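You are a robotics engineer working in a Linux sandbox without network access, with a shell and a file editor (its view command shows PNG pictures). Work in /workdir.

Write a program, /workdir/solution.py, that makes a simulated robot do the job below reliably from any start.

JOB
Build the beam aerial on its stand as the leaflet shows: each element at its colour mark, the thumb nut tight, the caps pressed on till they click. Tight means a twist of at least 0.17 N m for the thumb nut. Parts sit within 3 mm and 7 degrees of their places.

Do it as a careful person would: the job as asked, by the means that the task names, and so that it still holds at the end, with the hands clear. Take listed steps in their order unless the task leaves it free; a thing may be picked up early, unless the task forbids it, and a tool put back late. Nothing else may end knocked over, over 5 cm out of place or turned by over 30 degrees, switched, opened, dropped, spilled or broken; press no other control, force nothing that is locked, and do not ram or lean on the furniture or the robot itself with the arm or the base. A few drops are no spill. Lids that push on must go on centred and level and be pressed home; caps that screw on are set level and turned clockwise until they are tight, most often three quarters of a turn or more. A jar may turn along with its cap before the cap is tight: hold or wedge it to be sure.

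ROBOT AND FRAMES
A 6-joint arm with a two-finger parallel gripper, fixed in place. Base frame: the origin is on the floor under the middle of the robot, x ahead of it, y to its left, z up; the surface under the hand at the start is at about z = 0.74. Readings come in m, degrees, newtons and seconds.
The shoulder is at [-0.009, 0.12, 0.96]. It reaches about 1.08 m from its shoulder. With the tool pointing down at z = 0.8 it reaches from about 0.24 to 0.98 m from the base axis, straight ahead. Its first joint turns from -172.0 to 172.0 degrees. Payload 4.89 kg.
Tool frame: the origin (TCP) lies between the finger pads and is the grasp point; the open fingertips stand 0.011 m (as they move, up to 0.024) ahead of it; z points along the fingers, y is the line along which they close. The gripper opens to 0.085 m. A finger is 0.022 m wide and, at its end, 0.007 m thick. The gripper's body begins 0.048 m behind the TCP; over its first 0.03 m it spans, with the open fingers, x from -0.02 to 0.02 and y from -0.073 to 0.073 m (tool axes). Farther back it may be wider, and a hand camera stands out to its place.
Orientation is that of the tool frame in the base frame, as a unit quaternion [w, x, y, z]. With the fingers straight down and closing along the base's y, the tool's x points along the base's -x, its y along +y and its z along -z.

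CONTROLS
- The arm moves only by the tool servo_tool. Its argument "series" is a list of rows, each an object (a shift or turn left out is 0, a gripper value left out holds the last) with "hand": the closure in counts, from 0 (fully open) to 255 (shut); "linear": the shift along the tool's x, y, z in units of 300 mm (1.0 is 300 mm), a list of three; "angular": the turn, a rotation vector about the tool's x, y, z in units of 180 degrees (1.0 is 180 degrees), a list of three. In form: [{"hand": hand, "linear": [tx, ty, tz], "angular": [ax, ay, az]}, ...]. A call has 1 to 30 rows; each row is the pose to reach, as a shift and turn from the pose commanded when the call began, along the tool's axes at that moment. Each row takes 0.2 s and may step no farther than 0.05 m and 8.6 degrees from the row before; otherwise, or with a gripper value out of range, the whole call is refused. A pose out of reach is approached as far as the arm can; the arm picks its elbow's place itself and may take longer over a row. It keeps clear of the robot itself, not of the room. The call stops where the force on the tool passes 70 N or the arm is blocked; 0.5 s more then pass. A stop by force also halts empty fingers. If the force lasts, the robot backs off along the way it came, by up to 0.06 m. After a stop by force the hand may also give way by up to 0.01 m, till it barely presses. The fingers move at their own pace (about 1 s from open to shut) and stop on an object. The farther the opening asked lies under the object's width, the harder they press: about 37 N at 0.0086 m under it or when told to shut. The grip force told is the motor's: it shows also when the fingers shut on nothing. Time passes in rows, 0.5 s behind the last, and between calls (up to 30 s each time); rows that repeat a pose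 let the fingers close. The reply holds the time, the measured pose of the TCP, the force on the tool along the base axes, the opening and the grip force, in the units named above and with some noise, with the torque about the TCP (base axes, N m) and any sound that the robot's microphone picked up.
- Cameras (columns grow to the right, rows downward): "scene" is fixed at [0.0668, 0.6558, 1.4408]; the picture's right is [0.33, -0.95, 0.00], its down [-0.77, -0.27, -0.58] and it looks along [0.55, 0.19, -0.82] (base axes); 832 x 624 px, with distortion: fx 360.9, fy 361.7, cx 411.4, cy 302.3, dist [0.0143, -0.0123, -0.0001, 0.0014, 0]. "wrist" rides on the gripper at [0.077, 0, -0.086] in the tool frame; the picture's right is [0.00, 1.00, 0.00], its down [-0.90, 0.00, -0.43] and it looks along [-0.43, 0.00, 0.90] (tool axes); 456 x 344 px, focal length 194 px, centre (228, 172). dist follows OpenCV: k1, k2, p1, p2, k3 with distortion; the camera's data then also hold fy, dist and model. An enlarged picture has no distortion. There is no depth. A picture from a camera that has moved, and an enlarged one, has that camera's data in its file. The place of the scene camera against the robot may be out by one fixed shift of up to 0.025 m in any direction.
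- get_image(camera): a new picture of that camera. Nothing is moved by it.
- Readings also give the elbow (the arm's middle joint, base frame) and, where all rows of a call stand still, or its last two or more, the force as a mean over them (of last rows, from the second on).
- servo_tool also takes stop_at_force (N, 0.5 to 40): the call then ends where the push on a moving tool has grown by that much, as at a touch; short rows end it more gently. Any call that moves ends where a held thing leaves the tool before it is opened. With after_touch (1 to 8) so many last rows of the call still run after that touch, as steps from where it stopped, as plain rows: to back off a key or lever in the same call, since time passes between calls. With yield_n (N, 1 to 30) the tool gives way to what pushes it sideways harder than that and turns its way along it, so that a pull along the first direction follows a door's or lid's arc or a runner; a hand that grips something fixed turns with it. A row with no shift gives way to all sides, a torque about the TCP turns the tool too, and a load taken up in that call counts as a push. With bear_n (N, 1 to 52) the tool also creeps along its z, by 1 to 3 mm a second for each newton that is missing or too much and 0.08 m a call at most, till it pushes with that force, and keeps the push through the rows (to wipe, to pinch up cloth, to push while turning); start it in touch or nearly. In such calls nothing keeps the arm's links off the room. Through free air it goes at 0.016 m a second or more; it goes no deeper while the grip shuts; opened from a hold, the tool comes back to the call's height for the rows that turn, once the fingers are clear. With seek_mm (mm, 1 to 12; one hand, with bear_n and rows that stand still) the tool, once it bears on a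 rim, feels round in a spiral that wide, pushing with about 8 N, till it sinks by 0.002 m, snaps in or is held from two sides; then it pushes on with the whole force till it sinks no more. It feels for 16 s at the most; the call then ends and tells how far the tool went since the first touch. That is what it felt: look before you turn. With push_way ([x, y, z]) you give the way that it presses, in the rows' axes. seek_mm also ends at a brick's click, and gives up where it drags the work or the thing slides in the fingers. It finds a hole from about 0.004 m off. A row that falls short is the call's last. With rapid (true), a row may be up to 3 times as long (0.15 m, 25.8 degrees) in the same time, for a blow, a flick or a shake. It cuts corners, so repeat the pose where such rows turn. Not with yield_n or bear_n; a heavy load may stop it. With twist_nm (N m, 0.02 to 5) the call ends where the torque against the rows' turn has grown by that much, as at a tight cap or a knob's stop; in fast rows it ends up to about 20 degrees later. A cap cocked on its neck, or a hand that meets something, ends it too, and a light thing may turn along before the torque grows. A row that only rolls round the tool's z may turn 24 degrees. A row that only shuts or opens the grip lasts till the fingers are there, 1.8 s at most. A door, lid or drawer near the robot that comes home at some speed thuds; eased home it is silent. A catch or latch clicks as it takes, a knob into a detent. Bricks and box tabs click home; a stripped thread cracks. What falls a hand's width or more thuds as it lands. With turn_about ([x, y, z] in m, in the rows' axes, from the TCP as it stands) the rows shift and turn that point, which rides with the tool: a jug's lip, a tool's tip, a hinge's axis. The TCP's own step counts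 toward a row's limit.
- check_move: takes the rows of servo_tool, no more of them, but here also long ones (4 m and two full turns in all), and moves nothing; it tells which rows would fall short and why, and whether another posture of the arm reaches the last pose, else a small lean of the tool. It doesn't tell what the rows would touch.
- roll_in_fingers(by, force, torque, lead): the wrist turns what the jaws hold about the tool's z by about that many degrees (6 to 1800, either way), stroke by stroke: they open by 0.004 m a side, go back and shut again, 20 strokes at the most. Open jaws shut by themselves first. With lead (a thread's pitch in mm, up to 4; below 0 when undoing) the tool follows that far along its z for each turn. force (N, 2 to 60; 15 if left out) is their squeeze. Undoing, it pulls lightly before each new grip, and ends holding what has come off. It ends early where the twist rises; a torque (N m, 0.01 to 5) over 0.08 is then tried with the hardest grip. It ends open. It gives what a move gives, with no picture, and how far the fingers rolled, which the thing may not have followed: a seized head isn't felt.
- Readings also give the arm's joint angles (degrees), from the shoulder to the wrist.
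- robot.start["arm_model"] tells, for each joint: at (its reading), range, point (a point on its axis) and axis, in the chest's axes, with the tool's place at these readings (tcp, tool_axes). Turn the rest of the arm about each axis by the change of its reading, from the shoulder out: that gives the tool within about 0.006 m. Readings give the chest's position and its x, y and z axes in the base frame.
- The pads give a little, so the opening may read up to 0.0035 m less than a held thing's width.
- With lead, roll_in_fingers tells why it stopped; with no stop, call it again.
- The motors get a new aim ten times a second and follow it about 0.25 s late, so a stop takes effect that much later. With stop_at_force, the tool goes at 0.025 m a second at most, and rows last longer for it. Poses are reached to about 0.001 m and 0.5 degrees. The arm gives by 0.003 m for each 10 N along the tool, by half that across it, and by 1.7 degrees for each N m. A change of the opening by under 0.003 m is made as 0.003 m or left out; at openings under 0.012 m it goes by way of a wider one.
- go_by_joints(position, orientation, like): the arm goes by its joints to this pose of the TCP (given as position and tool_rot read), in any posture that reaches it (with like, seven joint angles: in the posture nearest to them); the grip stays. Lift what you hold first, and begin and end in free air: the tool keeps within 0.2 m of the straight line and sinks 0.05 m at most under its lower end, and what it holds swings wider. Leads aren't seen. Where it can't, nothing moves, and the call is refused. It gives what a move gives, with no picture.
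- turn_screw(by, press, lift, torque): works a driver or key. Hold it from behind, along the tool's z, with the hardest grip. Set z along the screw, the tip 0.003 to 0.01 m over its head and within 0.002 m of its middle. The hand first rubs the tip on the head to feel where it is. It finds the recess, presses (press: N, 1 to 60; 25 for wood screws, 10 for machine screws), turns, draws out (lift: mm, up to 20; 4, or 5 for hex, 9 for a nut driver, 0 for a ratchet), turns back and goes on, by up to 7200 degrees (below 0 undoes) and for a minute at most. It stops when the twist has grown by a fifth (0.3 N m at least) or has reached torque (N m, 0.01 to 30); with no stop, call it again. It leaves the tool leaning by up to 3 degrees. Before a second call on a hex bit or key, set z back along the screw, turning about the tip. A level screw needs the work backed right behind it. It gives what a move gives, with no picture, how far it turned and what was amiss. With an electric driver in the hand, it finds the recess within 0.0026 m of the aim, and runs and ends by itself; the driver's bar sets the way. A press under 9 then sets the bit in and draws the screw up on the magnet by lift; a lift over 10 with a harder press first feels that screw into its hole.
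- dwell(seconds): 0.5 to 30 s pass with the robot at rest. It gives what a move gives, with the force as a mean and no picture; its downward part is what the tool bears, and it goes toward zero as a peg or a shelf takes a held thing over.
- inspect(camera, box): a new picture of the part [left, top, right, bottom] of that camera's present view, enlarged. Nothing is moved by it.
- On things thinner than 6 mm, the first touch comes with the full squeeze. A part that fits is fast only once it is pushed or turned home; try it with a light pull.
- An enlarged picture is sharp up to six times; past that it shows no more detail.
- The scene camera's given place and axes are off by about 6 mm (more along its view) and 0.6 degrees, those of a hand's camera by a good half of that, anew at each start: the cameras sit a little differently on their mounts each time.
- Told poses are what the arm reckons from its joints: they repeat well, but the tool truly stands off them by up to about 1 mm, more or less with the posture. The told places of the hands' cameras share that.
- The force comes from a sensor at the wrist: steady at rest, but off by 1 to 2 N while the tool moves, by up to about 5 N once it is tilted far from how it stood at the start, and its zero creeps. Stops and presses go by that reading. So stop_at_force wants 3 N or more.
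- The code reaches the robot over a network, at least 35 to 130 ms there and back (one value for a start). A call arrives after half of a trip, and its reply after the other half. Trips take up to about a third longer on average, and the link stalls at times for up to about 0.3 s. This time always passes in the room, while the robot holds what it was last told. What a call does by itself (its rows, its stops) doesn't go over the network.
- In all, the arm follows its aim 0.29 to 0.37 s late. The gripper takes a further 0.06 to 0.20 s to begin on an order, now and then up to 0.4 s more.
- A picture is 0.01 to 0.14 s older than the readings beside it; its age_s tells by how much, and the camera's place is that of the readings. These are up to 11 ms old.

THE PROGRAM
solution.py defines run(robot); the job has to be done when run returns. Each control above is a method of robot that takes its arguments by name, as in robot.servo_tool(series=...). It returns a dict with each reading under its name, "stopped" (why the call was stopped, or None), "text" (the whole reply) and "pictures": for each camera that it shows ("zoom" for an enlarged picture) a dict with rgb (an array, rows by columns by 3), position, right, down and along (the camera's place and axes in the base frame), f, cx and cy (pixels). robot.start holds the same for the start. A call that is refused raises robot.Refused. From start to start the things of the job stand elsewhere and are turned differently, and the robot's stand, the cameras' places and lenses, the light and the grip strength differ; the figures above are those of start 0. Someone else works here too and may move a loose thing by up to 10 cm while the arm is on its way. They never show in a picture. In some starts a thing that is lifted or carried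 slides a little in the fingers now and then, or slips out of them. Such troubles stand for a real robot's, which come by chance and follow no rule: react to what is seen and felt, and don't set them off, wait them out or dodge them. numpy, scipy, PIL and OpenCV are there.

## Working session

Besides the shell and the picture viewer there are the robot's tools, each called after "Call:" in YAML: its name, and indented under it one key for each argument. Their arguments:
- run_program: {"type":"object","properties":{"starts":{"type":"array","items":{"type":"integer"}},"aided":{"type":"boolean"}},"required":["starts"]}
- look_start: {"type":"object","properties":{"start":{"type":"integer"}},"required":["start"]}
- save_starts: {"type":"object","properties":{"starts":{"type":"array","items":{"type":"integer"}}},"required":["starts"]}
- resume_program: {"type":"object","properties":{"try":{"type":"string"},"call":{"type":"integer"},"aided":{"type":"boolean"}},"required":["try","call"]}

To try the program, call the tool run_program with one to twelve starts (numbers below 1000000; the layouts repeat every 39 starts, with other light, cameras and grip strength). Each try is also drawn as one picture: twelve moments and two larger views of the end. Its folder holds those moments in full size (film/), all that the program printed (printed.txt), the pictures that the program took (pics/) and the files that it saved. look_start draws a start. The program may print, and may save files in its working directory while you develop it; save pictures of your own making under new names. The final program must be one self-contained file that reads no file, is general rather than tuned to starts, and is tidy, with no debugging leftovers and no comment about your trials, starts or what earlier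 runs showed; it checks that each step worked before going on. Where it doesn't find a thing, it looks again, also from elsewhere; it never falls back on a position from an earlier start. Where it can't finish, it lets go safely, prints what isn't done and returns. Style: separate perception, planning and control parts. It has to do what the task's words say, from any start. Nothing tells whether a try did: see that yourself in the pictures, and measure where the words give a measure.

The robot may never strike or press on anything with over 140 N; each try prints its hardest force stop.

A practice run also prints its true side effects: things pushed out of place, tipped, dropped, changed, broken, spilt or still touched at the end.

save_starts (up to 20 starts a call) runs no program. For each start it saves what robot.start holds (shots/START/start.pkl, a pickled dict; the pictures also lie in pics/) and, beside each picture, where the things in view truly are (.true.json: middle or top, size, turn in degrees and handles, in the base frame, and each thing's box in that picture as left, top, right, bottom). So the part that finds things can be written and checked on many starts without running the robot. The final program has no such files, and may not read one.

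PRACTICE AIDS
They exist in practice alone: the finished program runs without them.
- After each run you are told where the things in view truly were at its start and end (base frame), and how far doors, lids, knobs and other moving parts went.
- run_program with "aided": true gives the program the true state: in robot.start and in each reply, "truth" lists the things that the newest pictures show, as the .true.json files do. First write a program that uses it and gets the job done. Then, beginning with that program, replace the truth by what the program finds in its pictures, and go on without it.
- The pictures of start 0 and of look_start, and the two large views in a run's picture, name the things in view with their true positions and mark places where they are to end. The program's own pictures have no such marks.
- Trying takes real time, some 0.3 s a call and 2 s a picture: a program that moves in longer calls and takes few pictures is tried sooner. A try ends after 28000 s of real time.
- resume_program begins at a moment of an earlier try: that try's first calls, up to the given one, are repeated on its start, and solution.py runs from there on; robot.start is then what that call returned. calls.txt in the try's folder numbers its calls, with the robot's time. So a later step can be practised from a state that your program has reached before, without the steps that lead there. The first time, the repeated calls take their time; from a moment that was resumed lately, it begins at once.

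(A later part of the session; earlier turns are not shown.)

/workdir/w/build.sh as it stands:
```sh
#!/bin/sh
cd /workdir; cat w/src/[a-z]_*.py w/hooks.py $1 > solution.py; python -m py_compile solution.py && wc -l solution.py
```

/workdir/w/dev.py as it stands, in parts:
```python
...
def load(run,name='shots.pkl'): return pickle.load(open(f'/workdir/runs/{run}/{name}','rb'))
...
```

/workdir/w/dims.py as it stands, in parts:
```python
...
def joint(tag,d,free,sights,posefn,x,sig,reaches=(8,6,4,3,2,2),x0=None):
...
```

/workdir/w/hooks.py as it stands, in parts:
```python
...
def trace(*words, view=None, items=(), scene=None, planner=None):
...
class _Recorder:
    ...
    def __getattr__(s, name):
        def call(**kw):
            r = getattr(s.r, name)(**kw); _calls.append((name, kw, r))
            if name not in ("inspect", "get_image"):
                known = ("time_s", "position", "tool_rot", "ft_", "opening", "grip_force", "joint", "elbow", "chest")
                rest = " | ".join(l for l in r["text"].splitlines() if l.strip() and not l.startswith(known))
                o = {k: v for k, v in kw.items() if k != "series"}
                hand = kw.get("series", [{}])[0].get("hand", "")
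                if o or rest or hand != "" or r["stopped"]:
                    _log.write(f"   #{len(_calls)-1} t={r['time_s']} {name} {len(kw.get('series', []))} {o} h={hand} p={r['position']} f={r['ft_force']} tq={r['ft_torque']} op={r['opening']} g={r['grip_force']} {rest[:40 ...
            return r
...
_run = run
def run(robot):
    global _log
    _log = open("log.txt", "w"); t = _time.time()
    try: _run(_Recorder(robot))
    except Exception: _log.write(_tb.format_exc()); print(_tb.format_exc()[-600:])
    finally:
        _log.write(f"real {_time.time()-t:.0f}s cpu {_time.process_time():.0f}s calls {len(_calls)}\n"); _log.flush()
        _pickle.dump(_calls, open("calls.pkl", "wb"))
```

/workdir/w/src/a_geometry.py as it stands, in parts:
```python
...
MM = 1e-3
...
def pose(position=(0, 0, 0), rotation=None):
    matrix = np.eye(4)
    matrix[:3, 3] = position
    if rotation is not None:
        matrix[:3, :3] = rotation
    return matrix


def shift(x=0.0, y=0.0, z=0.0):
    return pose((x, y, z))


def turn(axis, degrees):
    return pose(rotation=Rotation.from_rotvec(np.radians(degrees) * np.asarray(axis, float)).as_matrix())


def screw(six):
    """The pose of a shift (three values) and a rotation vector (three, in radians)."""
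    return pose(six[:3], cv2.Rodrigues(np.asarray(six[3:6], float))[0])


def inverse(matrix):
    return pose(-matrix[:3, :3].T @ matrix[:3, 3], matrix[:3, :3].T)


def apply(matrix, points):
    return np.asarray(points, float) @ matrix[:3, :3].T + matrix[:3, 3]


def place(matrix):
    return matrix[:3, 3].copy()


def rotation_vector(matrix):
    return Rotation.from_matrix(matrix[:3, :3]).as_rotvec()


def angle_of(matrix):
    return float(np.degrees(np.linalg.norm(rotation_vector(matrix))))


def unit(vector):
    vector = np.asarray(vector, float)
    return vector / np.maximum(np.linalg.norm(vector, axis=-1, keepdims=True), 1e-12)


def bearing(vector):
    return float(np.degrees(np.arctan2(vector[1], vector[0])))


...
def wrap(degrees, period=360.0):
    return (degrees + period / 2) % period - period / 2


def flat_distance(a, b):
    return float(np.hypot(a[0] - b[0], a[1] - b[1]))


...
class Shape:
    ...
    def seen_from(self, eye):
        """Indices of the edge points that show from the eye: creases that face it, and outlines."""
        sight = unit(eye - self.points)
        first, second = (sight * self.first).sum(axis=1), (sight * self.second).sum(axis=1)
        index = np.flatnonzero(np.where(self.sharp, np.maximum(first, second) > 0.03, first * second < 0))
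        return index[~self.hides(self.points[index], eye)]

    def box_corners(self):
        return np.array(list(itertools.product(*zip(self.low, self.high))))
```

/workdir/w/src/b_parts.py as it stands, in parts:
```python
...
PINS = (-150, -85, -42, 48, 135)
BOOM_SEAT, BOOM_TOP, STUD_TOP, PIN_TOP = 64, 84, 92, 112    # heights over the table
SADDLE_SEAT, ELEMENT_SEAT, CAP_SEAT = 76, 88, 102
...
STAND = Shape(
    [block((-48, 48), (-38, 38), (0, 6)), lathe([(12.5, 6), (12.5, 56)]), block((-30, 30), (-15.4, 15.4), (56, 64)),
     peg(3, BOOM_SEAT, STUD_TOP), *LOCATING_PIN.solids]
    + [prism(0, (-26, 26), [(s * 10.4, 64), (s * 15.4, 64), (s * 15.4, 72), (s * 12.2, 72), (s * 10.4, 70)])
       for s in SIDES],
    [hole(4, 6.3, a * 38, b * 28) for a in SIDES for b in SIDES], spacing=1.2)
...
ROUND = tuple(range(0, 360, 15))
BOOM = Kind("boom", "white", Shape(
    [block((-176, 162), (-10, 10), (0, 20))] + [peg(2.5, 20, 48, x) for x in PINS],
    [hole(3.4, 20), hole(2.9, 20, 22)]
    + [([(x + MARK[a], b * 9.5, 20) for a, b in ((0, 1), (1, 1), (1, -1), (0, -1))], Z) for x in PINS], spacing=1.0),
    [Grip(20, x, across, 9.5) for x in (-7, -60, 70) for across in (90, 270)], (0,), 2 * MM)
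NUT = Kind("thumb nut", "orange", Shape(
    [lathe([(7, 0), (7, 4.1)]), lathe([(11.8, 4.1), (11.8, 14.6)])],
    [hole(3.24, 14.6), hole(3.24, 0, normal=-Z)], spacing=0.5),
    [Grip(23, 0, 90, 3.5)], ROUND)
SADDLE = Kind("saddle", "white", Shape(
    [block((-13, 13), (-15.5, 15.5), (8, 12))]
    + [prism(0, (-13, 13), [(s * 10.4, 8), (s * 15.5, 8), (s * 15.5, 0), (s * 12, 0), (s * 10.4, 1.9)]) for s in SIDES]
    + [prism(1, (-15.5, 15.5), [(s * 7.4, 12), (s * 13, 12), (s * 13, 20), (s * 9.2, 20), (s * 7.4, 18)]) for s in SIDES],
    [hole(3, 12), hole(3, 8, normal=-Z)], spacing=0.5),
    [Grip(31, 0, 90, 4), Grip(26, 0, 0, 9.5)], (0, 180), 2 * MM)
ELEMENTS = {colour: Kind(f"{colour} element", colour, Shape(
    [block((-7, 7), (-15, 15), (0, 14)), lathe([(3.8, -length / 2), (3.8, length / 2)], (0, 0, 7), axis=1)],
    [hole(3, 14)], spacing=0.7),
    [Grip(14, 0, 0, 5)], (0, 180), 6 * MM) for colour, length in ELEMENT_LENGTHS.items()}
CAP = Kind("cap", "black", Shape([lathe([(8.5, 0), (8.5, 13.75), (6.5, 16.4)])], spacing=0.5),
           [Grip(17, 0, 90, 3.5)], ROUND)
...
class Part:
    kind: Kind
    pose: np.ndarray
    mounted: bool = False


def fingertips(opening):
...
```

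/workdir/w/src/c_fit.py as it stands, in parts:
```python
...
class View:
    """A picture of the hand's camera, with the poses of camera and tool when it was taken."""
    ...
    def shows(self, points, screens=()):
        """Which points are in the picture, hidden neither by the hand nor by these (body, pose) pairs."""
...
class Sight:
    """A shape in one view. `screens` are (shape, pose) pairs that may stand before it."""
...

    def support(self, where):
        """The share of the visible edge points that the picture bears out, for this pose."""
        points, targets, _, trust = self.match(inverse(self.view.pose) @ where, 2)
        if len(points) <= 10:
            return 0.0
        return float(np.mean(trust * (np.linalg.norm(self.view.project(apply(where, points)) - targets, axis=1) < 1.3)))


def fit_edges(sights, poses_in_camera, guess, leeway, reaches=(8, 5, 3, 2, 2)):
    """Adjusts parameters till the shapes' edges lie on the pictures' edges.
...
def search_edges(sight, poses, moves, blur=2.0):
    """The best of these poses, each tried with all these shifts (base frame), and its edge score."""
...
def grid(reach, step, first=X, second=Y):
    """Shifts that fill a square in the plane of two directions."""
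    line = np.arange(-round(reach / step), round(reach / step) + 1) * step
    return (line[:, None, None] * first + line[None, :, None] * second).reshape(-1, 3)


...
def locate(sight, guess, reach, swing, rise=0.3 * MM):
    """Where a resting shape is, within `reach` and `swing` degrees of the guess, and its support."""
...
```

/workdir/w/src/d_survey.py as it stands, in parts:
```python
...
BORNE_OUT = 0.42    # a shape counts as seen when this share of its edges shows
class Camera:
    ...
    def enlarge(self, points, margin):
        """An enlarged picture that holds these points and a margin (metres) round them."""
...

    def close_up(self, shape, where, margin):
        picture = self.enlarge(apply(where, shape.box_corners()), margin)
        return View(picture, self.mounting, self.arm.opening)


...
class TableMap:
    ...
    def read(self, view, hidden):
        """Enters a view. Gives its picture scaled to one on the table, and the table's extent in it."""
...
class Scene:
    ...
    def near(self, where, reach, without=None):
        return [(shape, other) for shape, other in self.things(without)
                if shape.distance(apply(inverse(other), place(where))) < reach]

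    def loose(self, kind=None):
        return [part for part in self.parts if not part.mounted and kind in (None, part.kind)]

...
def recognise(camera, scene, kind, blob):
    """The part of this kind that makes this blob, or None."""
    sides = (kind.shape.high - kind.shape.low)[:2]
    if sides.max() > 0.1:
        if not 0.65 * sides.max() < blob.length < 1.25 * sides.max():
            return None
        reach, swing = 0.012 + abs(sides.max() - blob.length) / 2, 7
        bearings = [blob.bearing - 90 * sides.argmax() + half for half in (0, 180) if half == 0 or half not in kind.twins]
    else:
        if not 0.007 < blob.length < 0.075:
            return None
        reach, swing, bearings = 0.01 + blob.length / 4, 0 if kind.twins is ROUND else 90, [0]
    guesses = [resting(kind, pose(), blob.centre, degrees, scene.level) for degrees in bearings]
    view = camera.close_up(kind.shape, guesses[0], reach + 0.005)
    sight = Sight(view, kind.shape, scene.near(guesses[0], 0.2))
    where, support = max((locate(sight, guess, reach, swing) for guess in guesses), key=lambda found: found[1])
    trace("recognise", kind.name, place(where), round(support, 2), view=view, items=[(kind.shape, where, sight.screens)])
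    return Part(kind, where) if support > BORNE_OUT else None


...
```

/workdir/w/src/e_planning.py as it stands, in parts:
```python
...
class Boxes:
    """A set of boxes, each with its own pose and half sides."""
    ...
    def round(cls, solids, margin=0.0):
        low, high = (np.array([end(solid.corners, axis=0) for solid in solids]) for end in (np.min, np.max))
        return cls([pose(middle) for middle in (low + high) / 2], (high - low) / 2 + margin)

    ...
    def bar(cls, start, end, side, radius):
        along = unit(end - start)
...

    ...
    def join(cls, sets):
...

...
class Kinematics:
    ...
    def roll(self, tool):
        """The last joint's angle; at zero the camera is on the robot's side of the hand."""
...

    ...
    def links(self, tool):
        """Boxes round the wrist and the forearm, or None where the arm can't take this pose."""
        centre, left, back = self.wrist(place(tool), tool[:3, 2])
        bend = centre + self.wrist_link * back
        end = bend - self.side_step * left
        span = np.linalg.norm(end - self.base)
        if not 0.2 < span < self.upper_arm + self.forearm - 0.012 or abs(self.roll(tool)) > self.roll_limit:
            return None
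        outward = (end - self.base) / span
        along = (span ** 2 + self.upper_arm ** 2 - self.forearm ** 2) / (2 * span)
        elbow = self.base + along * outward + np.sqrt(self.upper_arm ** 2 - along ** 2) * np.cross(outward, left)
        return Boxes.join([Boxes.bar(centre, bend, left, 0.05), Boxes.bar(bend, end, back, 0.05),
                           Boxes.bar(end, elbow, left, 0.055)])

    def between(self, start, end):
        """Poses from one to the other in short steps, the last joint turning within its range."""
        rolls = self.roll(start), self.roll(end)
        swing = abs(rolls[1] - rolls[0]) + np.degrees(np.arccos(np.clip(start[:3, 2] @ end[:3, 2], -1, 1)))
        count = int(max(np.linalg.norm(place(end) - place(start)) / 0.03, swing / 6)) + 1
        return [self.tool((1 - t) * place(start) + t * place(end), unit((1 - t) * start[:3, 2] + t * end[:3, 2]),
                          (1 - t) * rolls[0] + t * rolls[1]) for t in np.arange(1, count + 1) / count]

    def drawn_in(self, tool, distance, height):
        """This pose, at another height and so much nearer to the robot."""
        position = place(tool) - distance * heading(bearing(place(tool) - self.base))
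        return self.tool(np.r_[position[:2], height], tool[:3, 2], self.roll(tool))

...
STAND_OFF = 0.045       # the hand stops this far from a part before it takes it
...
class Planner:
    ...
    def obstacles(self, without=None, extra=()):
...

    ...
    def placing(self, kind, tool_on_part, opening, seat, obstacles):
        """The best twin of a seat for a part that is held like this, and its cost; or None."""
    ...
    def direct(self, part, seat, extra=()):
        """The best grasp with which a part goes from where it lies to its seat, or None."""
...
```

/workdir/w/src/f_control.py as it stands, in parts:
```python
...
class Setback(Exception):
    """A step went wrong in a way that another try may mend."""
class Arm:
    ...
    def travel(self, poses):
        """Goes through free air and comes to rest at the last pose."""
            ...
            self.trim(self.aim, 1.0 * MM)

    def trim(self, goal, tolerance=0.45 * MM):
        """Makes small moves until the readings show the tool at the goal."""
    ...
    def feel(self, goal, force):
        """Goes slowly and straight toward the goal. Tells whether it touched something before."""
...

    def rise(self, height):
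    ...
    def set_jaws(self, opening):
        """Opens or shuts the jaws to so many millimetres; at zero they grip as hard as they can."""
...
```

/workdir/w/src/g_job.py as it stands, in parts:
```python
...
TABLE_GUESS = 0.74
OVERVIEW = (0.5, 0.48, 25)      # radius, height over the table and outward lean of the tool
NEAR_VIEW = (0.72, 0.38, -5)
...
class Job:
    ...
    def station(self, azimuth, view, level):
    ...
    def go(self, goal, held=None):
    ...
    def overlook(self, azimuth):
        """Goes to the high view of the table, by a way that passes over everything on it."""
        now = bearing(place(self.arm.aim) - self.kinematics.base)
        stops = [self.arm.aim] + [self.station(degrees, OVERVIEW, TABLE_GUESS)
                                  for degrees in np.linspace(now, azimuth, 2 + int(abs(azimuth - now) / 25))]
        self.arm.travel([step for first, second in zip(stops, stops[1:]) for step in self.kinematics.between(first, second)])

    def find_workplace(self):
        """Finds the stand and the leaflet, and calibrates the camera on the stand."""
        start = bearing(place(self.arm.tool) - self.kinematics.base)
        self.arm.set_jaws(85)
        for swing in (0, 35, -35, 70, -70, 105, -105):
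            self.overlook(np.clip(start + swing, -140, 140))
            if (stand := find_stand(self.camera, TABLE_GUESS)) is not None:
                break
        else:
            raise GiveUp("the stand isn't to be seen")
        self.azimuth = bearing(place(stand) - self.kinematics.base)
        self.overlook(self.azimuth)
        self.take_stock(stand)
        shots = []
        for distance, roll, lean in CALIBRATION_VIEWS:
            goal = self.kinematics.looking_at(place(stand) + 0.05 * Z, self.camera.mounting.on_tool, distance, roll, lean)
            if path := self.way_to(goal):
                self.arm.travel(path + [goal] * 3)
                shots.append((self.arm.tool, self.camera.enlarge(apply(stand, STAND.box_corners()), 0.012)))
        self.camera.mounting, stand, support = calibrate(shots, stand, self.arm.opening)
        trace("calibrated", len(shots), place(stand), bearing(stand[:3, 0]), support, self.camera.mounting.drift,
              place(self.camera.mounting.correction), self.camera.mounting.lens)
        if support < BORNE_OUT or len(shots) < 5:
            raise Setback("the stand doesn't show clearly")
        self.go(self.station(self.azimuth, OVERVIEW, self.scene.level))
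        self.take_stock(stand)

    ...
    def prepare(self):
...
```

View /workdir/w/v.png

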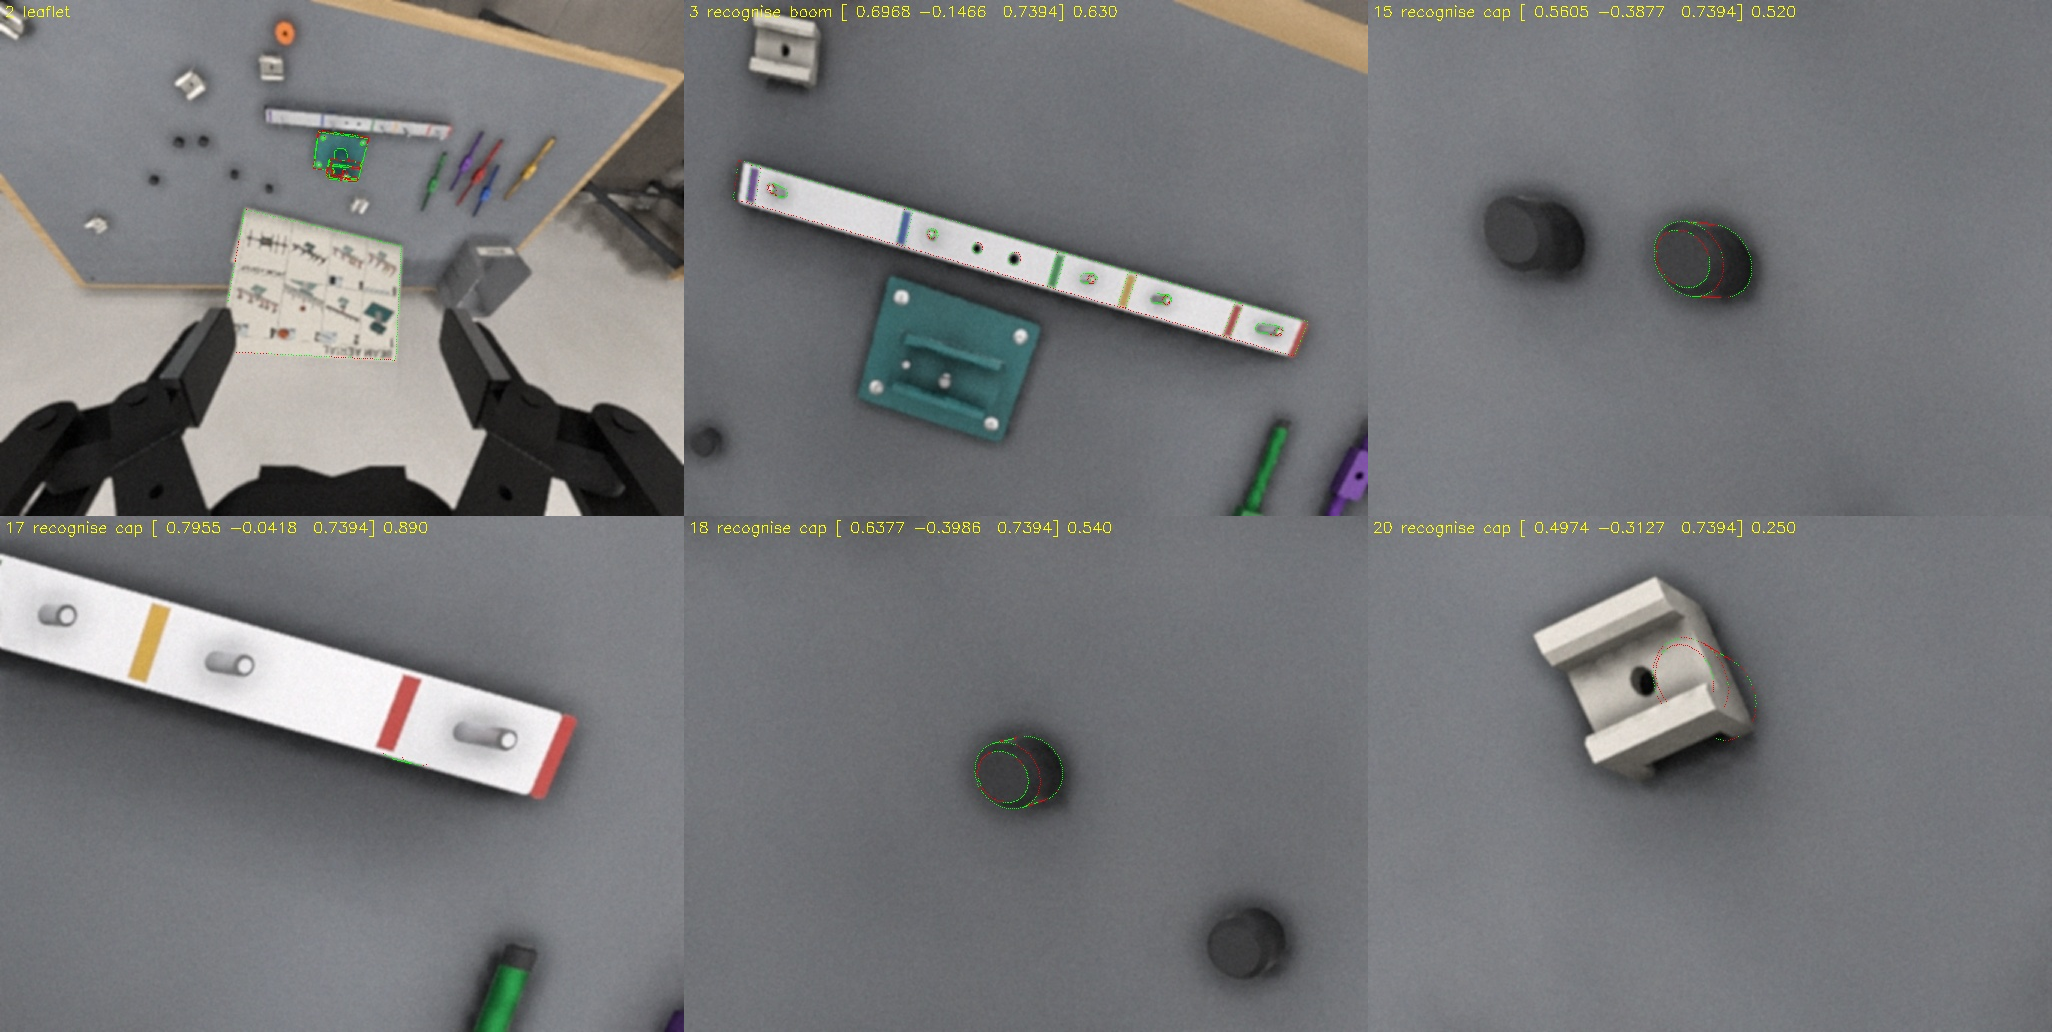

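View /workdir/runs/009_start22/film.png

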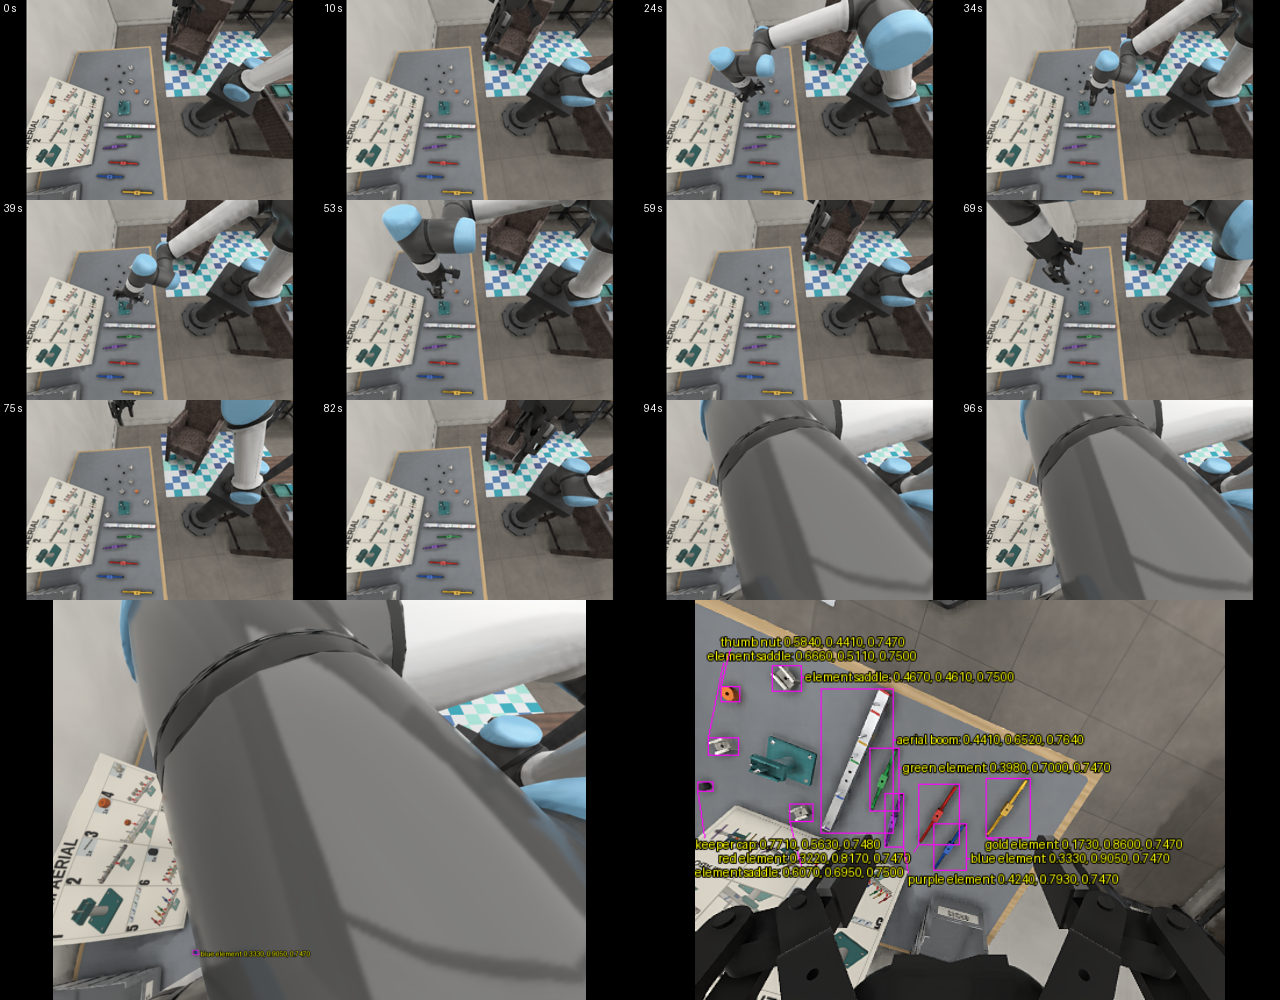

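```bash
cd /workdir; cat > w/ed.py <<'EOF'
def sub(name,old,new,count=1):
    p=f'/workdir/w/src/{name}.py'; s=open(p).read()
    assert old in s,(name,old[:60])
    assert count!=1 or s.count(old)==1,(name,'many',old[:60])
    open(p,'w').write(s.replace(old,new))
def span(name,start,end,new):
    p=f'/workdir/w/src/{name}.py'; s=open(p).read()
    assert s.count(start)==1,(name,s.count(start),start)
    i=s.index(start); j=s.index(end,i+1) if end else len(s)
    open(p,'w').write(s[:i]+new+s[j:])
def add(name,new):
    open(f'/workdir/w/src/{name}.py','a').write(new)
EOF
python - <<'EOF'
exec(open('/workdir/w/ed.py').read())
span('e_planning','    def between(self','    def drawn_in','''    def swung(self, tool, degrees):
        """This pose, carried round the first joint."""
        return pose(self.base) @ turn(Z, degrees) @ pose(-self.base) @ tool

    def between(self, start, end):
        """Poses from one to the other in short steps, round the base and within the last joint's range."""
        sweep = wrap(bearing(place(end) - self.base) - bearing(place(start) - self.base))
        distance, end = np.linalg.norm(place(end) - place(start)), self.swung(end, -sweep)
        ends = [np.r_[place(tool), tool[:3, 2], self.roll(tool)] for tool in (start, end)]
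        turning = abs(sweep) + abs(ends[1][6] - ends[0][6]) + 60 * np.linalg.norm(ends[1][3:6] - ends[0][3:6])
        count = int(max(distance / 0.03, turning / 6)) + 1
        mixes = [(t, (1 - t) * ends[0] + t * ends[1]) for t in np.arange(1, count + 1) / count]
        return [self.swung(self.tool(mix[:3], unit(mix[3:6]), mix[6]), t * sweep) for t, mix in mixes]

''')
sub('e_planning','''        return Boxes.join([Boxes.bar(centre''','''        if (elbow - self.base) @ np.cross(left, Z) < -0.09:
            return None     # leaning back, the upper arm would meet the robot's body
        return Boxes.join([Boxes.bar(centre''')
sub('g_job','OVERVIEW = (0.5, 0.48, 25) ','OVERVIEW = (0.55, 0.48, 22)')
span('g_job','        now = bearing(place(self.arm.aim)','    def find_workplace','''        above = self.station(bearing(place(self.arm.aim) - self.kinematics.base), OVERVIEW, TABLE_GUESS)
        self.arm.travel(self.kinematics.between(self.arm.aim, above)
                        + self.kinematics.between(above, self.station(azimuth, OVERVIEW, TABLE_GUESS)))

''')
# visible share
sub('c_fit','''    def support(self, where):''','''    def share_in_sight(self, where):
        """How much of the shape's side toward the camera is in the picture and not hidden."""
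        points = apply(where, self.shape.points[self.shape.seen_from(apply(inverse(where), self.view.eye))])
        return float(np.mean(self.view.shows(points, self.screens)))

    def support(self, where):''')
sub('d_survey','''    return Part(kind, where) if support > BORNE_OUT else None
''','''    return Part(kind, where) if support > BORNE_OUT and sight.share_in_sight(where) > 0.6 else None
''')
add('c_fit','''

def locate_in_hand(sight, expected, reach, swing):
    """A held shape's pose in the tool's frame, and its support. It may slide and pivot between the pads."""
    tool, pads = sight.view.tool, shift(z=18 * MM)
    stride = np.degrees(1.0 * MM / np.abs(sight.shape.box_corners()[:, 0]).max())
    poses = [tool @ pads @ turn(Y, degrees) @ inverse(pads) @ expected
             for degrees in np.linspace(-swing, swing, 2 * round(swing / max(stride, 0.7)) + 1)]
    rough, _ = search_edges(sight, poses, grid(reach, 0.5 * MM, tool[:3, 0], tool[:3, 2]), 3.0)
    if rough is None:
        return expected, 0.0

    def held(values):
        return pads @ screw(values) @ inverse(pads) @ inverse(tool) @ rough

    values, support = fit_edges([sight], lambda trial: [inverse(sight.view.pose) @ tool @ held(trial)], np.zeros(6),
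                                (2 * MM, 0.5 * MM, 2 * MM, 0.005, 0.05, 0.005), (10, 6, 4, 3, 2, 2))
    return held(values), support[0]
''')
sub('b_parts','''    mounted: bool = False
''','''    mounted: bool = False
    in_hand: np.ndarray = None      # while it is held, its pose in the tool's frame
''')
sub('d_survey','''    def close_up(self, shape, where, margin):
        picture = self.enlarge(apply(where, shape.box_corners()), margin)
        return View(picture, self.mounting, self.arm.opening)
''','''    def close_up(self, shape, where, margin, within=1.0):
        """A view of a shape, or of as much of it as lies `within` so far of its origin."""
        picture = self.enlarge(apply(where, np.clip(shape.box_corners(), -within, within)), margin)
        return View(picture, self.mounting, self.arm.opening)
''')
span('g_job','def run(robot):',None,'''    # ---- taking and leaving parts ----

    def look_again(self, part, reach=0.008, swing=6):
        """Measures a loose part from near by. One that isn't there any more is struck from the scene."""
        view = self.camera.close_up(part.kind.shape, part.pose, reach + 0.004, 0.07)
        sight = Sight(view, part.kind.shape, self.scene.near(part.pose, 0.2, part))
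        where, support = locate(sight, part.pose, reach, 0 if part.kind.twins is ROUND else swing)
        trace("look", part.kind.name, (place(where) - place(part.pose)) / MM, angle_of(inverse(where) @ part.pose), support,
              view=view, items=[(part.kind.shape, where, sight.screens)])
        if support < BORNE_OUT:
            self.scene.parts.remove(part)
            raise Setback(f"the {part.kind.name} isn't where it was")
        part.pose = where

    def take(self, part, choose):
        """Picks a part up with the grasp that `choose` gives for the scene as it is; None if it gives none."""
        for _ in range(4):
            if (grasp := choose()) is None:
                return None
            planned = part.pose
            on_part = turn(Z, grasp.twin) @ grasp.tool
            trace("grasp", part.kind.name, grasp.width, grasp.opening, grasp.cost, (planned @ on_part)[:3, 2],
                  self.kinematics.roll(planned @ on_part))
            self.arm.set_jaws(grasp.opening)
            self.go(planned @ on_part @ shift(z=-STAND_OFF))
            self.look_again(part)
            change = inverse(planned) @ part.pose
            if np.linalg.norm(place(change)) < 2 * MM and angle_of(change) < 2:
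                break
        else:
            raise Setback(f"the {part.kind.name} doesn't lie still")
        tool = part.pose @ on_part
        self.arm.travel([tool @ shift(z=-0.025)])
        self.arm.trim(self.arm.aim, 0.7 * MM)
        if self.arm.feel(tool, 6):
            self.arm.travel([tool @ shift(z=-STAND_OFF)])
            raise Setback(f"the fingers met something on their way to the {part.kind.name}")
        self.arm.set_jaws(0)
        part.in_hand = inverse(grasp.tool)
        self.arm.rise(STAND_OFF)
        self.check_hold(part)
        return grasp

    def check_hold(self, part):
        """Measures how a part sits between the pads."""
        view = self.camera.close_up(part.kind.shape, self.arm.tool @ part.in_hand, 0.01, 0.06)
        found, support = locate_in_hand(Sight(view, part.kind.shape), part.in_hand, 4 * MM, 4)
        change = inverse(part.in_hand) @ found
        trace("hold", part.kind.name, (place(found) - place(part.in_hand)) / MM, np.degrees(rotation_vector(found @ inverse(part.in_hand))), support,
              self.arm.opening, view=view, items=[(part.kind.shape, view.tool @ found)])
        part.in_hand = found

    # ---- building ----

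    def seat(self, pin, height):
        boom = self.scene.boom()
        return (boom.pose if boom else self.scene.stand @ shift(z=BOOM_SEAT * MM)) @ shift(pin * MM, 0, (height - BOOM_SEAT) * MM)

    def sight_seat(self, part, seat):
        """Measures, from over it, where the stand or the boom on it is now."""
        boom = self.scene.boom()
        shape, where = (BOOM.shape, boom.pose) if boom else (STAND, self.scene.stand)
        picture = self.camera.enlarge(apply(seat, [(x, y, 0) for x in (-0.05, 0.05) for y in (-0.03, 0.03)]), 0.005)
        view = View(picture, self.camera.mounting, self.arm.opening)
        screens = [(other.kind.shape, other.pose) for other in self.scene.parts if other.mounted and other is not boom]
        sight = Sight(view, shape, screens + [(part.kind.shape, view.tool @ part.in_hand)])
        found, support = locate(sight, where, 3 * MM, 1.0, 0.7 * MM)
        move = found @ inverse(where)
        trace("seat", (place(move @ seat) - place(seat)) / MM, np.degrees(rotation_vector(move))[2], support, view=view, items=[(shape, found, sight.screens)])
        if not boom:
            self.scene.stand = found
        for other in self.scene.parts:
            if other.mounted:
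                other.pose = move @ other.pose
        return move @ seat

    def mount(self, kind, pin, height):
        part = min(self.scene.loose(kind), key=lambda p: flat_distance(place(p.pose), self.kinematics.base))
        grasp = self.take(part, lambda: self.planner.direct(part, self.seat(pin, height)))
        if grasp is None:
            trace("no direct grasp", kind.name)
            return
        seat, _ = self.planner.placing(kind, inverse(part.in_hand), grasp.opening, self.seat(pin, height), self.planner.obstacles(part))
        hover = (PIN_TOP + 13 - height) * MM
        self.go(shift(z=hover) @ seat @ inverse(part.in_hand), part)
        self.check_hold(part)
        seat = self.sight_seat(part, seat)
        tool = seat @ inverse(part.in_hand)
        entry = ((STUD_TOP if pin == 0 else PIN_TOP) - height + 3) * MM
        self.arm.travel([shift(z=entry) @ tool])
        self.arm.trim(self.arm.aim)
        trace("trimmed", (place(self.arm.tool) - place(self.arm.aim)) / MM)
        touched = self.arm.feel(shift(z=-2 * MM if kind not in ELEMENTS.values() else 4 * MM) @ tool, 6)
        trace("down", kind.name, touched, (place(self.arm.tool) - place(tool)) / MM, self.arm.force)
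        if kind is NUT:
            for _ in range(4):
                self.arm.roll(by=1800, force=25, torque=0.25, lead=1.0)
                trace("rolled", (place(self.arm.tool) - place(tool)) / MM, self.arm.reply["text"][-300:])
                if self.arm.reply["stopped"]:
                    break
        if kind is CAP:
            for force in (10, 20):
                touched = self.arm.feel(shift(z=-4 * MM) @ tool, force)
                trace("pressed", kind.name, touched, (place(self.arm.tool) - place(tool)) / MM, self.arm.force)
        self.arm.set_jaws(grasp.opening)
        part.pose, part.mounted, part.in_hand = seat, True, None
        self.arm.rise(STAND_OFF)
        view = self.camera.close_up(kind.shape, seat, 0.015, 0.06)
        sight = Sight(view, kind.shape, self.scene.near(seat, 0.1, part))
        found, support = locate(sight, seat, 2 * MM, 0 if kind.twins is ROUND else 2, 3 * MM)
        trace("mounted", kind.name, (place(found) - place(seat)) / MM, support, view=view, items=[(kind.shape, found, sight.screens)])


def run(robot):
    job = Job(robot)
    job.prepare()
    trace("scene", scene=job.scene, planner=job.planner)
    job.mount(BOOM, 0, BOOM_SEAT)
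    job.mount(NUT, 0, BOOM_TOP)
    for pin in PINS:
        job.mount(SADDLE, pin, SADDLE_SEAT)
    for pin, kind in zip(PINS, ELEMENTS.values()):
        job.mount(kind, pin, ELEMENT_SEAT)
    for pin in PINS:
        job.mount(CAP, pin, CAP_SEAT)
''')
sub('d_survey','''    def loose(self''','''    def boom(self):
        return next((part for part in self.parts if part.kind is BOOM and part.mounted), None)

    def loose(self''')
EOF
sed -i 's/rest = " | ".join(l for l in r\["text"\].splitlines() if l.strip() and not l.startswith(known))/rest = " | ".join(l for l in r["text"].splitlines() if l.strip() and not l.startswith(known + ("mean force",)))/' w/hooks.py
w/build.sh
```

```text
1457 solution.py
```

Call:
run_program:
  starts: [0]
  aided: true

```text
start 0: the program ran to its end; ended at 107 s after 74 calls; force stops 0; side effects: none; picture: runs/010_start0/film.png
truly, at the start (base frame, m): aerial boom middle [0.381, 0.453, 0.764], turned -12.0 degrees; element saddle middle [0.447, 0.61, 0.75], turned -107.0 degrees; red element middle [0.232, 0.765, 0.747], turned -44.0 degrees; element saddle middle [0.822, 0.306, 0.75], turned 130.0 degrees; gold element middle [0.151, 0.869, 0.747], turned 105.0 degrees; element saddle middle [0.65, 0.289, 0.75], turned -33.0 degrees; green element middle [0.31, 0.684, 0.747], turned -79.0 degrees; element saddle middle [0.646, 0.128, 0.75], turned -49.0 degrees; blue element middle [0.11, 0.71, 0.747], turned -48.0 degrees; element saddle middle [0.698, 0.535, 0.75], turned -68.0 degrees; purple element middle [0.185, 0.6, 0.747], turned -73.0 degrees; thumb nut middle [0.549, 0.302, 0.747], turned 133.0 degrees; keeper cap middle [0.584, 0.487, 0.748], turned -60.0 degrees; keeper cap middle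 [0.681, 0.476, 0.748], turned -75.0 degrees; keeper cap middle [0.712, 0.293, 0.748], turned 145.0 degrees; keeper cap middle [0.856, 0.441, 0.748], turned 91.0 degrees
truly, at the end (base frame, m): aerial boom middle [0.374, 0.423, 0.75], turned -12.0 degrees; element saddle middle [0.447, 0.61, 0.75], turned -107.0 degrees; red element middle [0.232, 0.765, 0.747], turned -44.0 degrees; element saddle middle [0.822, 0.306, 0.75], turned 130.0 degrees; gold element middle [0.151, 0.869, 0.747], turned 105.0 degrees; green element middle [0.31, 0.684, 0.747], turned -79.0 degrees; element saddle middle [0.646, 0.128, 0.75], turned -49.0 degrees; blue element middle [0.11, 0.71, 0.747], turned -48.0 degrees; element saddle middle [0.698, 0.535, 0.75], turned -68.0 degrees; purple element middle [0.185, 0.6, 0.747], turned -73.0 degrees; thumb nut middle [0.549, 0.302, 0.747], turned 133.0 degrees; keeper cap middle [0.584, 0.487, 0.748], turned -60.0 degrees; keeper cap middle [0.681, 0.476, 0.748], turned -75.0 degrees; keeper cap middle [0.856, 0.441, 0.748], turned 91.0 degrees; leaflet middle [0.556, 0.789, 0.873], turned -34.0 degrees
 run
    job.mount(BOOM, 0, BOOM_SEAT)
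    ~~~~~~~~~^^^^^^^^^^^^^^^^^^^^
  File "solution.py", line 1367, in mount
    self.go(shift(z=hover) @ seat @ inverse(part.in_hand), part)
    ~~~~~~~^^^^^^^^^^^^^^^^^^^^^^^^^^^^^^^^^^^^^^^^^^^^^^^^^^^^^
  File "solution.py", line 1221, in go
    self.arm.travel(path)
    ~~~~~~~~~~~~~~~^^^^^^
  File "solution.py", line 1150, in travel
    raise Setback(f"the arm was stopped on its way: {self.reply['stopped']}")
<run_path>.Setback: the arm was stopped on its way: stopped in row 5: the held thing left the tool; the commanded pose is now the measured one
```

```bash
cd /workdir; grep -v recognise runs/010_start0/log.txt | cut -c1-330 | head -30; python - <<'EOF'
import pickle
c=pickle.load(open(f'/workdir/runs/010_start0/calls.pkl','rb'))
for i in range(len(c)-9,len(c)):
    r=c[i][2]
    print(i,c[i][0],len(c[i][1].get('series',[])),{k:r.get(k) for k in('time_s','position','ft_force','opening')},[t for t in r.get('truth',[]) if t['name']=='aerial boom'])
EOF
```

```text
   #1 t=1.3 servo_tool 3 {} h=1 p=[0.4887, 0.3997, 1.1154] f=[0.1, 0.4, 0.2] tq=[-0.05, 0.02, 0.0] op=0.0853 g=0.0 
leaflet <t001>
calibrated 10 [0.4202 0.5197 0.7393] -44.827 0.777 [-0.0016  0.0009 -0.0007] [ 0.0008 -0.0005  0.0094] 0.997
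leaflet <t002>
   #30 t=61.2 servo_tool 3 {} h=1 p=[0.3688, 0.4554, 1.2224] f=[-1.2, -1.1, -0.5] tq=[0.2, -0.2, 0.01] op=0.0853 g=0.1 
scene missing [] n=17
grasp boom 20 30 2.311 [ 0.2035 -0.0428 -0.9781] 56.704
   #66 t=90.0 servo_tool 3 {} h=164 p=[0.1375, 0.7161, 1.1197] f=[-0.3, -0.6, 0.1] tq=[0.09, -0.03, 0.01] op=0.0304 g=0.0 
look boom [-0.2858  0.6055  0.0626] 0.013 0.917 <t028>
   #70 t=101.6 servo_tool 13 {'stop_at_force': 6} h= p=[0.3768, 0.4539, 0.7741] f=[-0.7, 0.0, -0.2] tq=[0.0, -0.12, 0.03] op=0.0304 g=0.0 
   #71 t=103.3 servo_tool 3 {} h=255 p=[0.3768, 0.4538, 0.7742] f=[-0.5, -0.3, 0.1] tq=[0.01, -0.14, -0.02] op=0.02 g=36.5 
hold boom [-0.9026  0.0495  0.0301] [ 0.0368 -0.1116  0.0339] 0.835 0.020 <t029>
   #74 t=106.8 servo_tool 13 {} h= p=[0.3862, 0.4706, 0.8992] f=[-0.3, 0.5, -0.3] tq=[-0.08, -0.09, 0.01] op=0.0 g=27.1 heard: thud | stopped in row 5: the held thing left the tool; the commanded pose is now the measured one
Traceback (most recent call last):
  File "solution.py", line 1453, in run
    try: _run(_Recorder(robot))
         ~~~~^^^^^^^^^^^^^^^^^^
  File "solution.py", line 1400, in run
    job.mount(BOOM, 0, BOOM_SEAT)
    ~~~~~~~~~^^^^^^^^^^^^^^^^^^^^
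  File "solution.py", line 1367, in mount
    self.go(shift(z=hover) @ seat @ inverse(part.in_hand), part)
    ~~~~~~~^^^^^^^^^^^^^^^^^^^^^^^^^^^^^^^^^^^^^^^^^^^^^^^^^^^^^
  File "solution.py", line 1221, in go
    self.arm.travel(path)
    ~~~~~~~~~~~~~~~^^^^^^
  File "solution.py", line 1150, in travel
    raise Setback(f"the arm was stopped on its way: {self.reply['stopped']}")
<run_path>.Setback: the arm was stopped on its way: stopped in row 5: the held thing left the tool; the commanded pose is now the measured one
real 38s cpu 14s calls 75
66 servo_tool 3 {'time_s': 90.0, 'position': [0.1375, 0.7161, 1.1197], 'ft_force': [-0.3, -0.6, 0.1], 'opening': 0.0304} [{'name': 'aerial boom', 'centre': [0.381, 0.453, 0.764], 'size': [0.338, 0.02, 0.048], 'yaw': -12.0, 'tilt': 0, 'foot_top_z': [0.74, 0.788]}]
67 servo_tool 30 {'time_s': 96.7, 'position': [0.3683, 0.455, 0.8182], 'ft_force': [-0.6, 0.1, -0.4], 'opening': 0.0304} [{'name': 'aerial boom', 'centre': [0.381, 0.453, 0.764], 'size': [0.338, 0.02, 0.048], 'yaw': -12.0, 'tilt': 0, 'foot_top_z': [0.74, 0.788]}]
68 inspect 0 {'time_s': None, 'position': None, 'ft_force': None, 'opening': None} [{'name': 'aerial boom', 'centre': [0.381, 0.453, 0.764], 'size': [0.338, 0.02, 0.048], 'yaw': -12.0, 'tilt': 0, 'foot_top_z': [0.74, 0.788]}]
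69 servo_tool 3 {'time_s': 98.4, 'position': [0.3725, 0.4543, 0.7987], 'ft_force': [-0.6, 0.0, 0.0], 'opening': 0.0304} [{'name': 'aerial boom', 'centre': [0.381, 0.453, 0.764], 'size': [0.338, 0.02, 0.048], 'yaw': -12.0, 'tilt': 0, 'foot_top_z': [0.74, 0.788]}]
70 servo_tool 13 {'time_s': 101.6, 'position': [0.3768, 0.4539, 0.7741], 'ft_force': [-0.7, 0.0, -0.2], 'opening': 0.0304} [{'name': 'aerial boom', 'centre': [0.381, 0.453, 0.764], 'size': [0.338, 0.02, 0.048], 'yaw': -12.0, 'tilt': 0, 'foot_top_z': [0.74, 0.788]}]
71 servo_tool 3 {'time_s': 103.3, 'position': [0.3768, 0.4538, 0.7742], 'ft_force': [-0.5, -0.3, 0.1], 'opening': 0.02} [{'name': 'aerial boom', 'centre': [0.381, 0.453, 0.764], 'size': [0.338, 0.02, 0.048], 'yaw': -12.0, 'tilt': 0, 'foot_top_z': [0.74, 0.788]}]
72 servo_tool 5 {'time_s': 105.0, 'position': [0.3766, 0.4536, 0.8196], 'ft_force': [-0.6, -0.1, -1.5], 'opening': 0.02} [{'name': 'aerial boom', 'centre': [0.381, 0.453, 0.809], 'size': [0.338, 0.02, 0.048], 'yaw': -12.0, 'tilt': 0, 'foot_top_z': [0.785, 0.833]}]
73 inspect 0 {'time_s': None, 'position': None, 'ft_force': None, 'opening': None} [{'name': 'aerial boom', 'centre': [0.381, 0.453, 0.809], 'size': [0.338, 0.02, 0.048], 'yaw': -12.0, 'tilt': 0, 'foot_top_z': [0.785, 0.833]}]
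74 servo_tool 13 {'time_s': 106.8, 'position': [0.3862, 0.4706, 0.8992], 'ft_force': [-0.3, 0.5, -0.3], 'opening': 0.0} [{'name': 'aerial boom', 'centre': [0.374, 0.423, 0.75], 'size': [0.338, 0.02, 0.048], 'yaw': -12.0, 'tilt': 90, 'foot_top_z': [0.74, 0.76]}]
```

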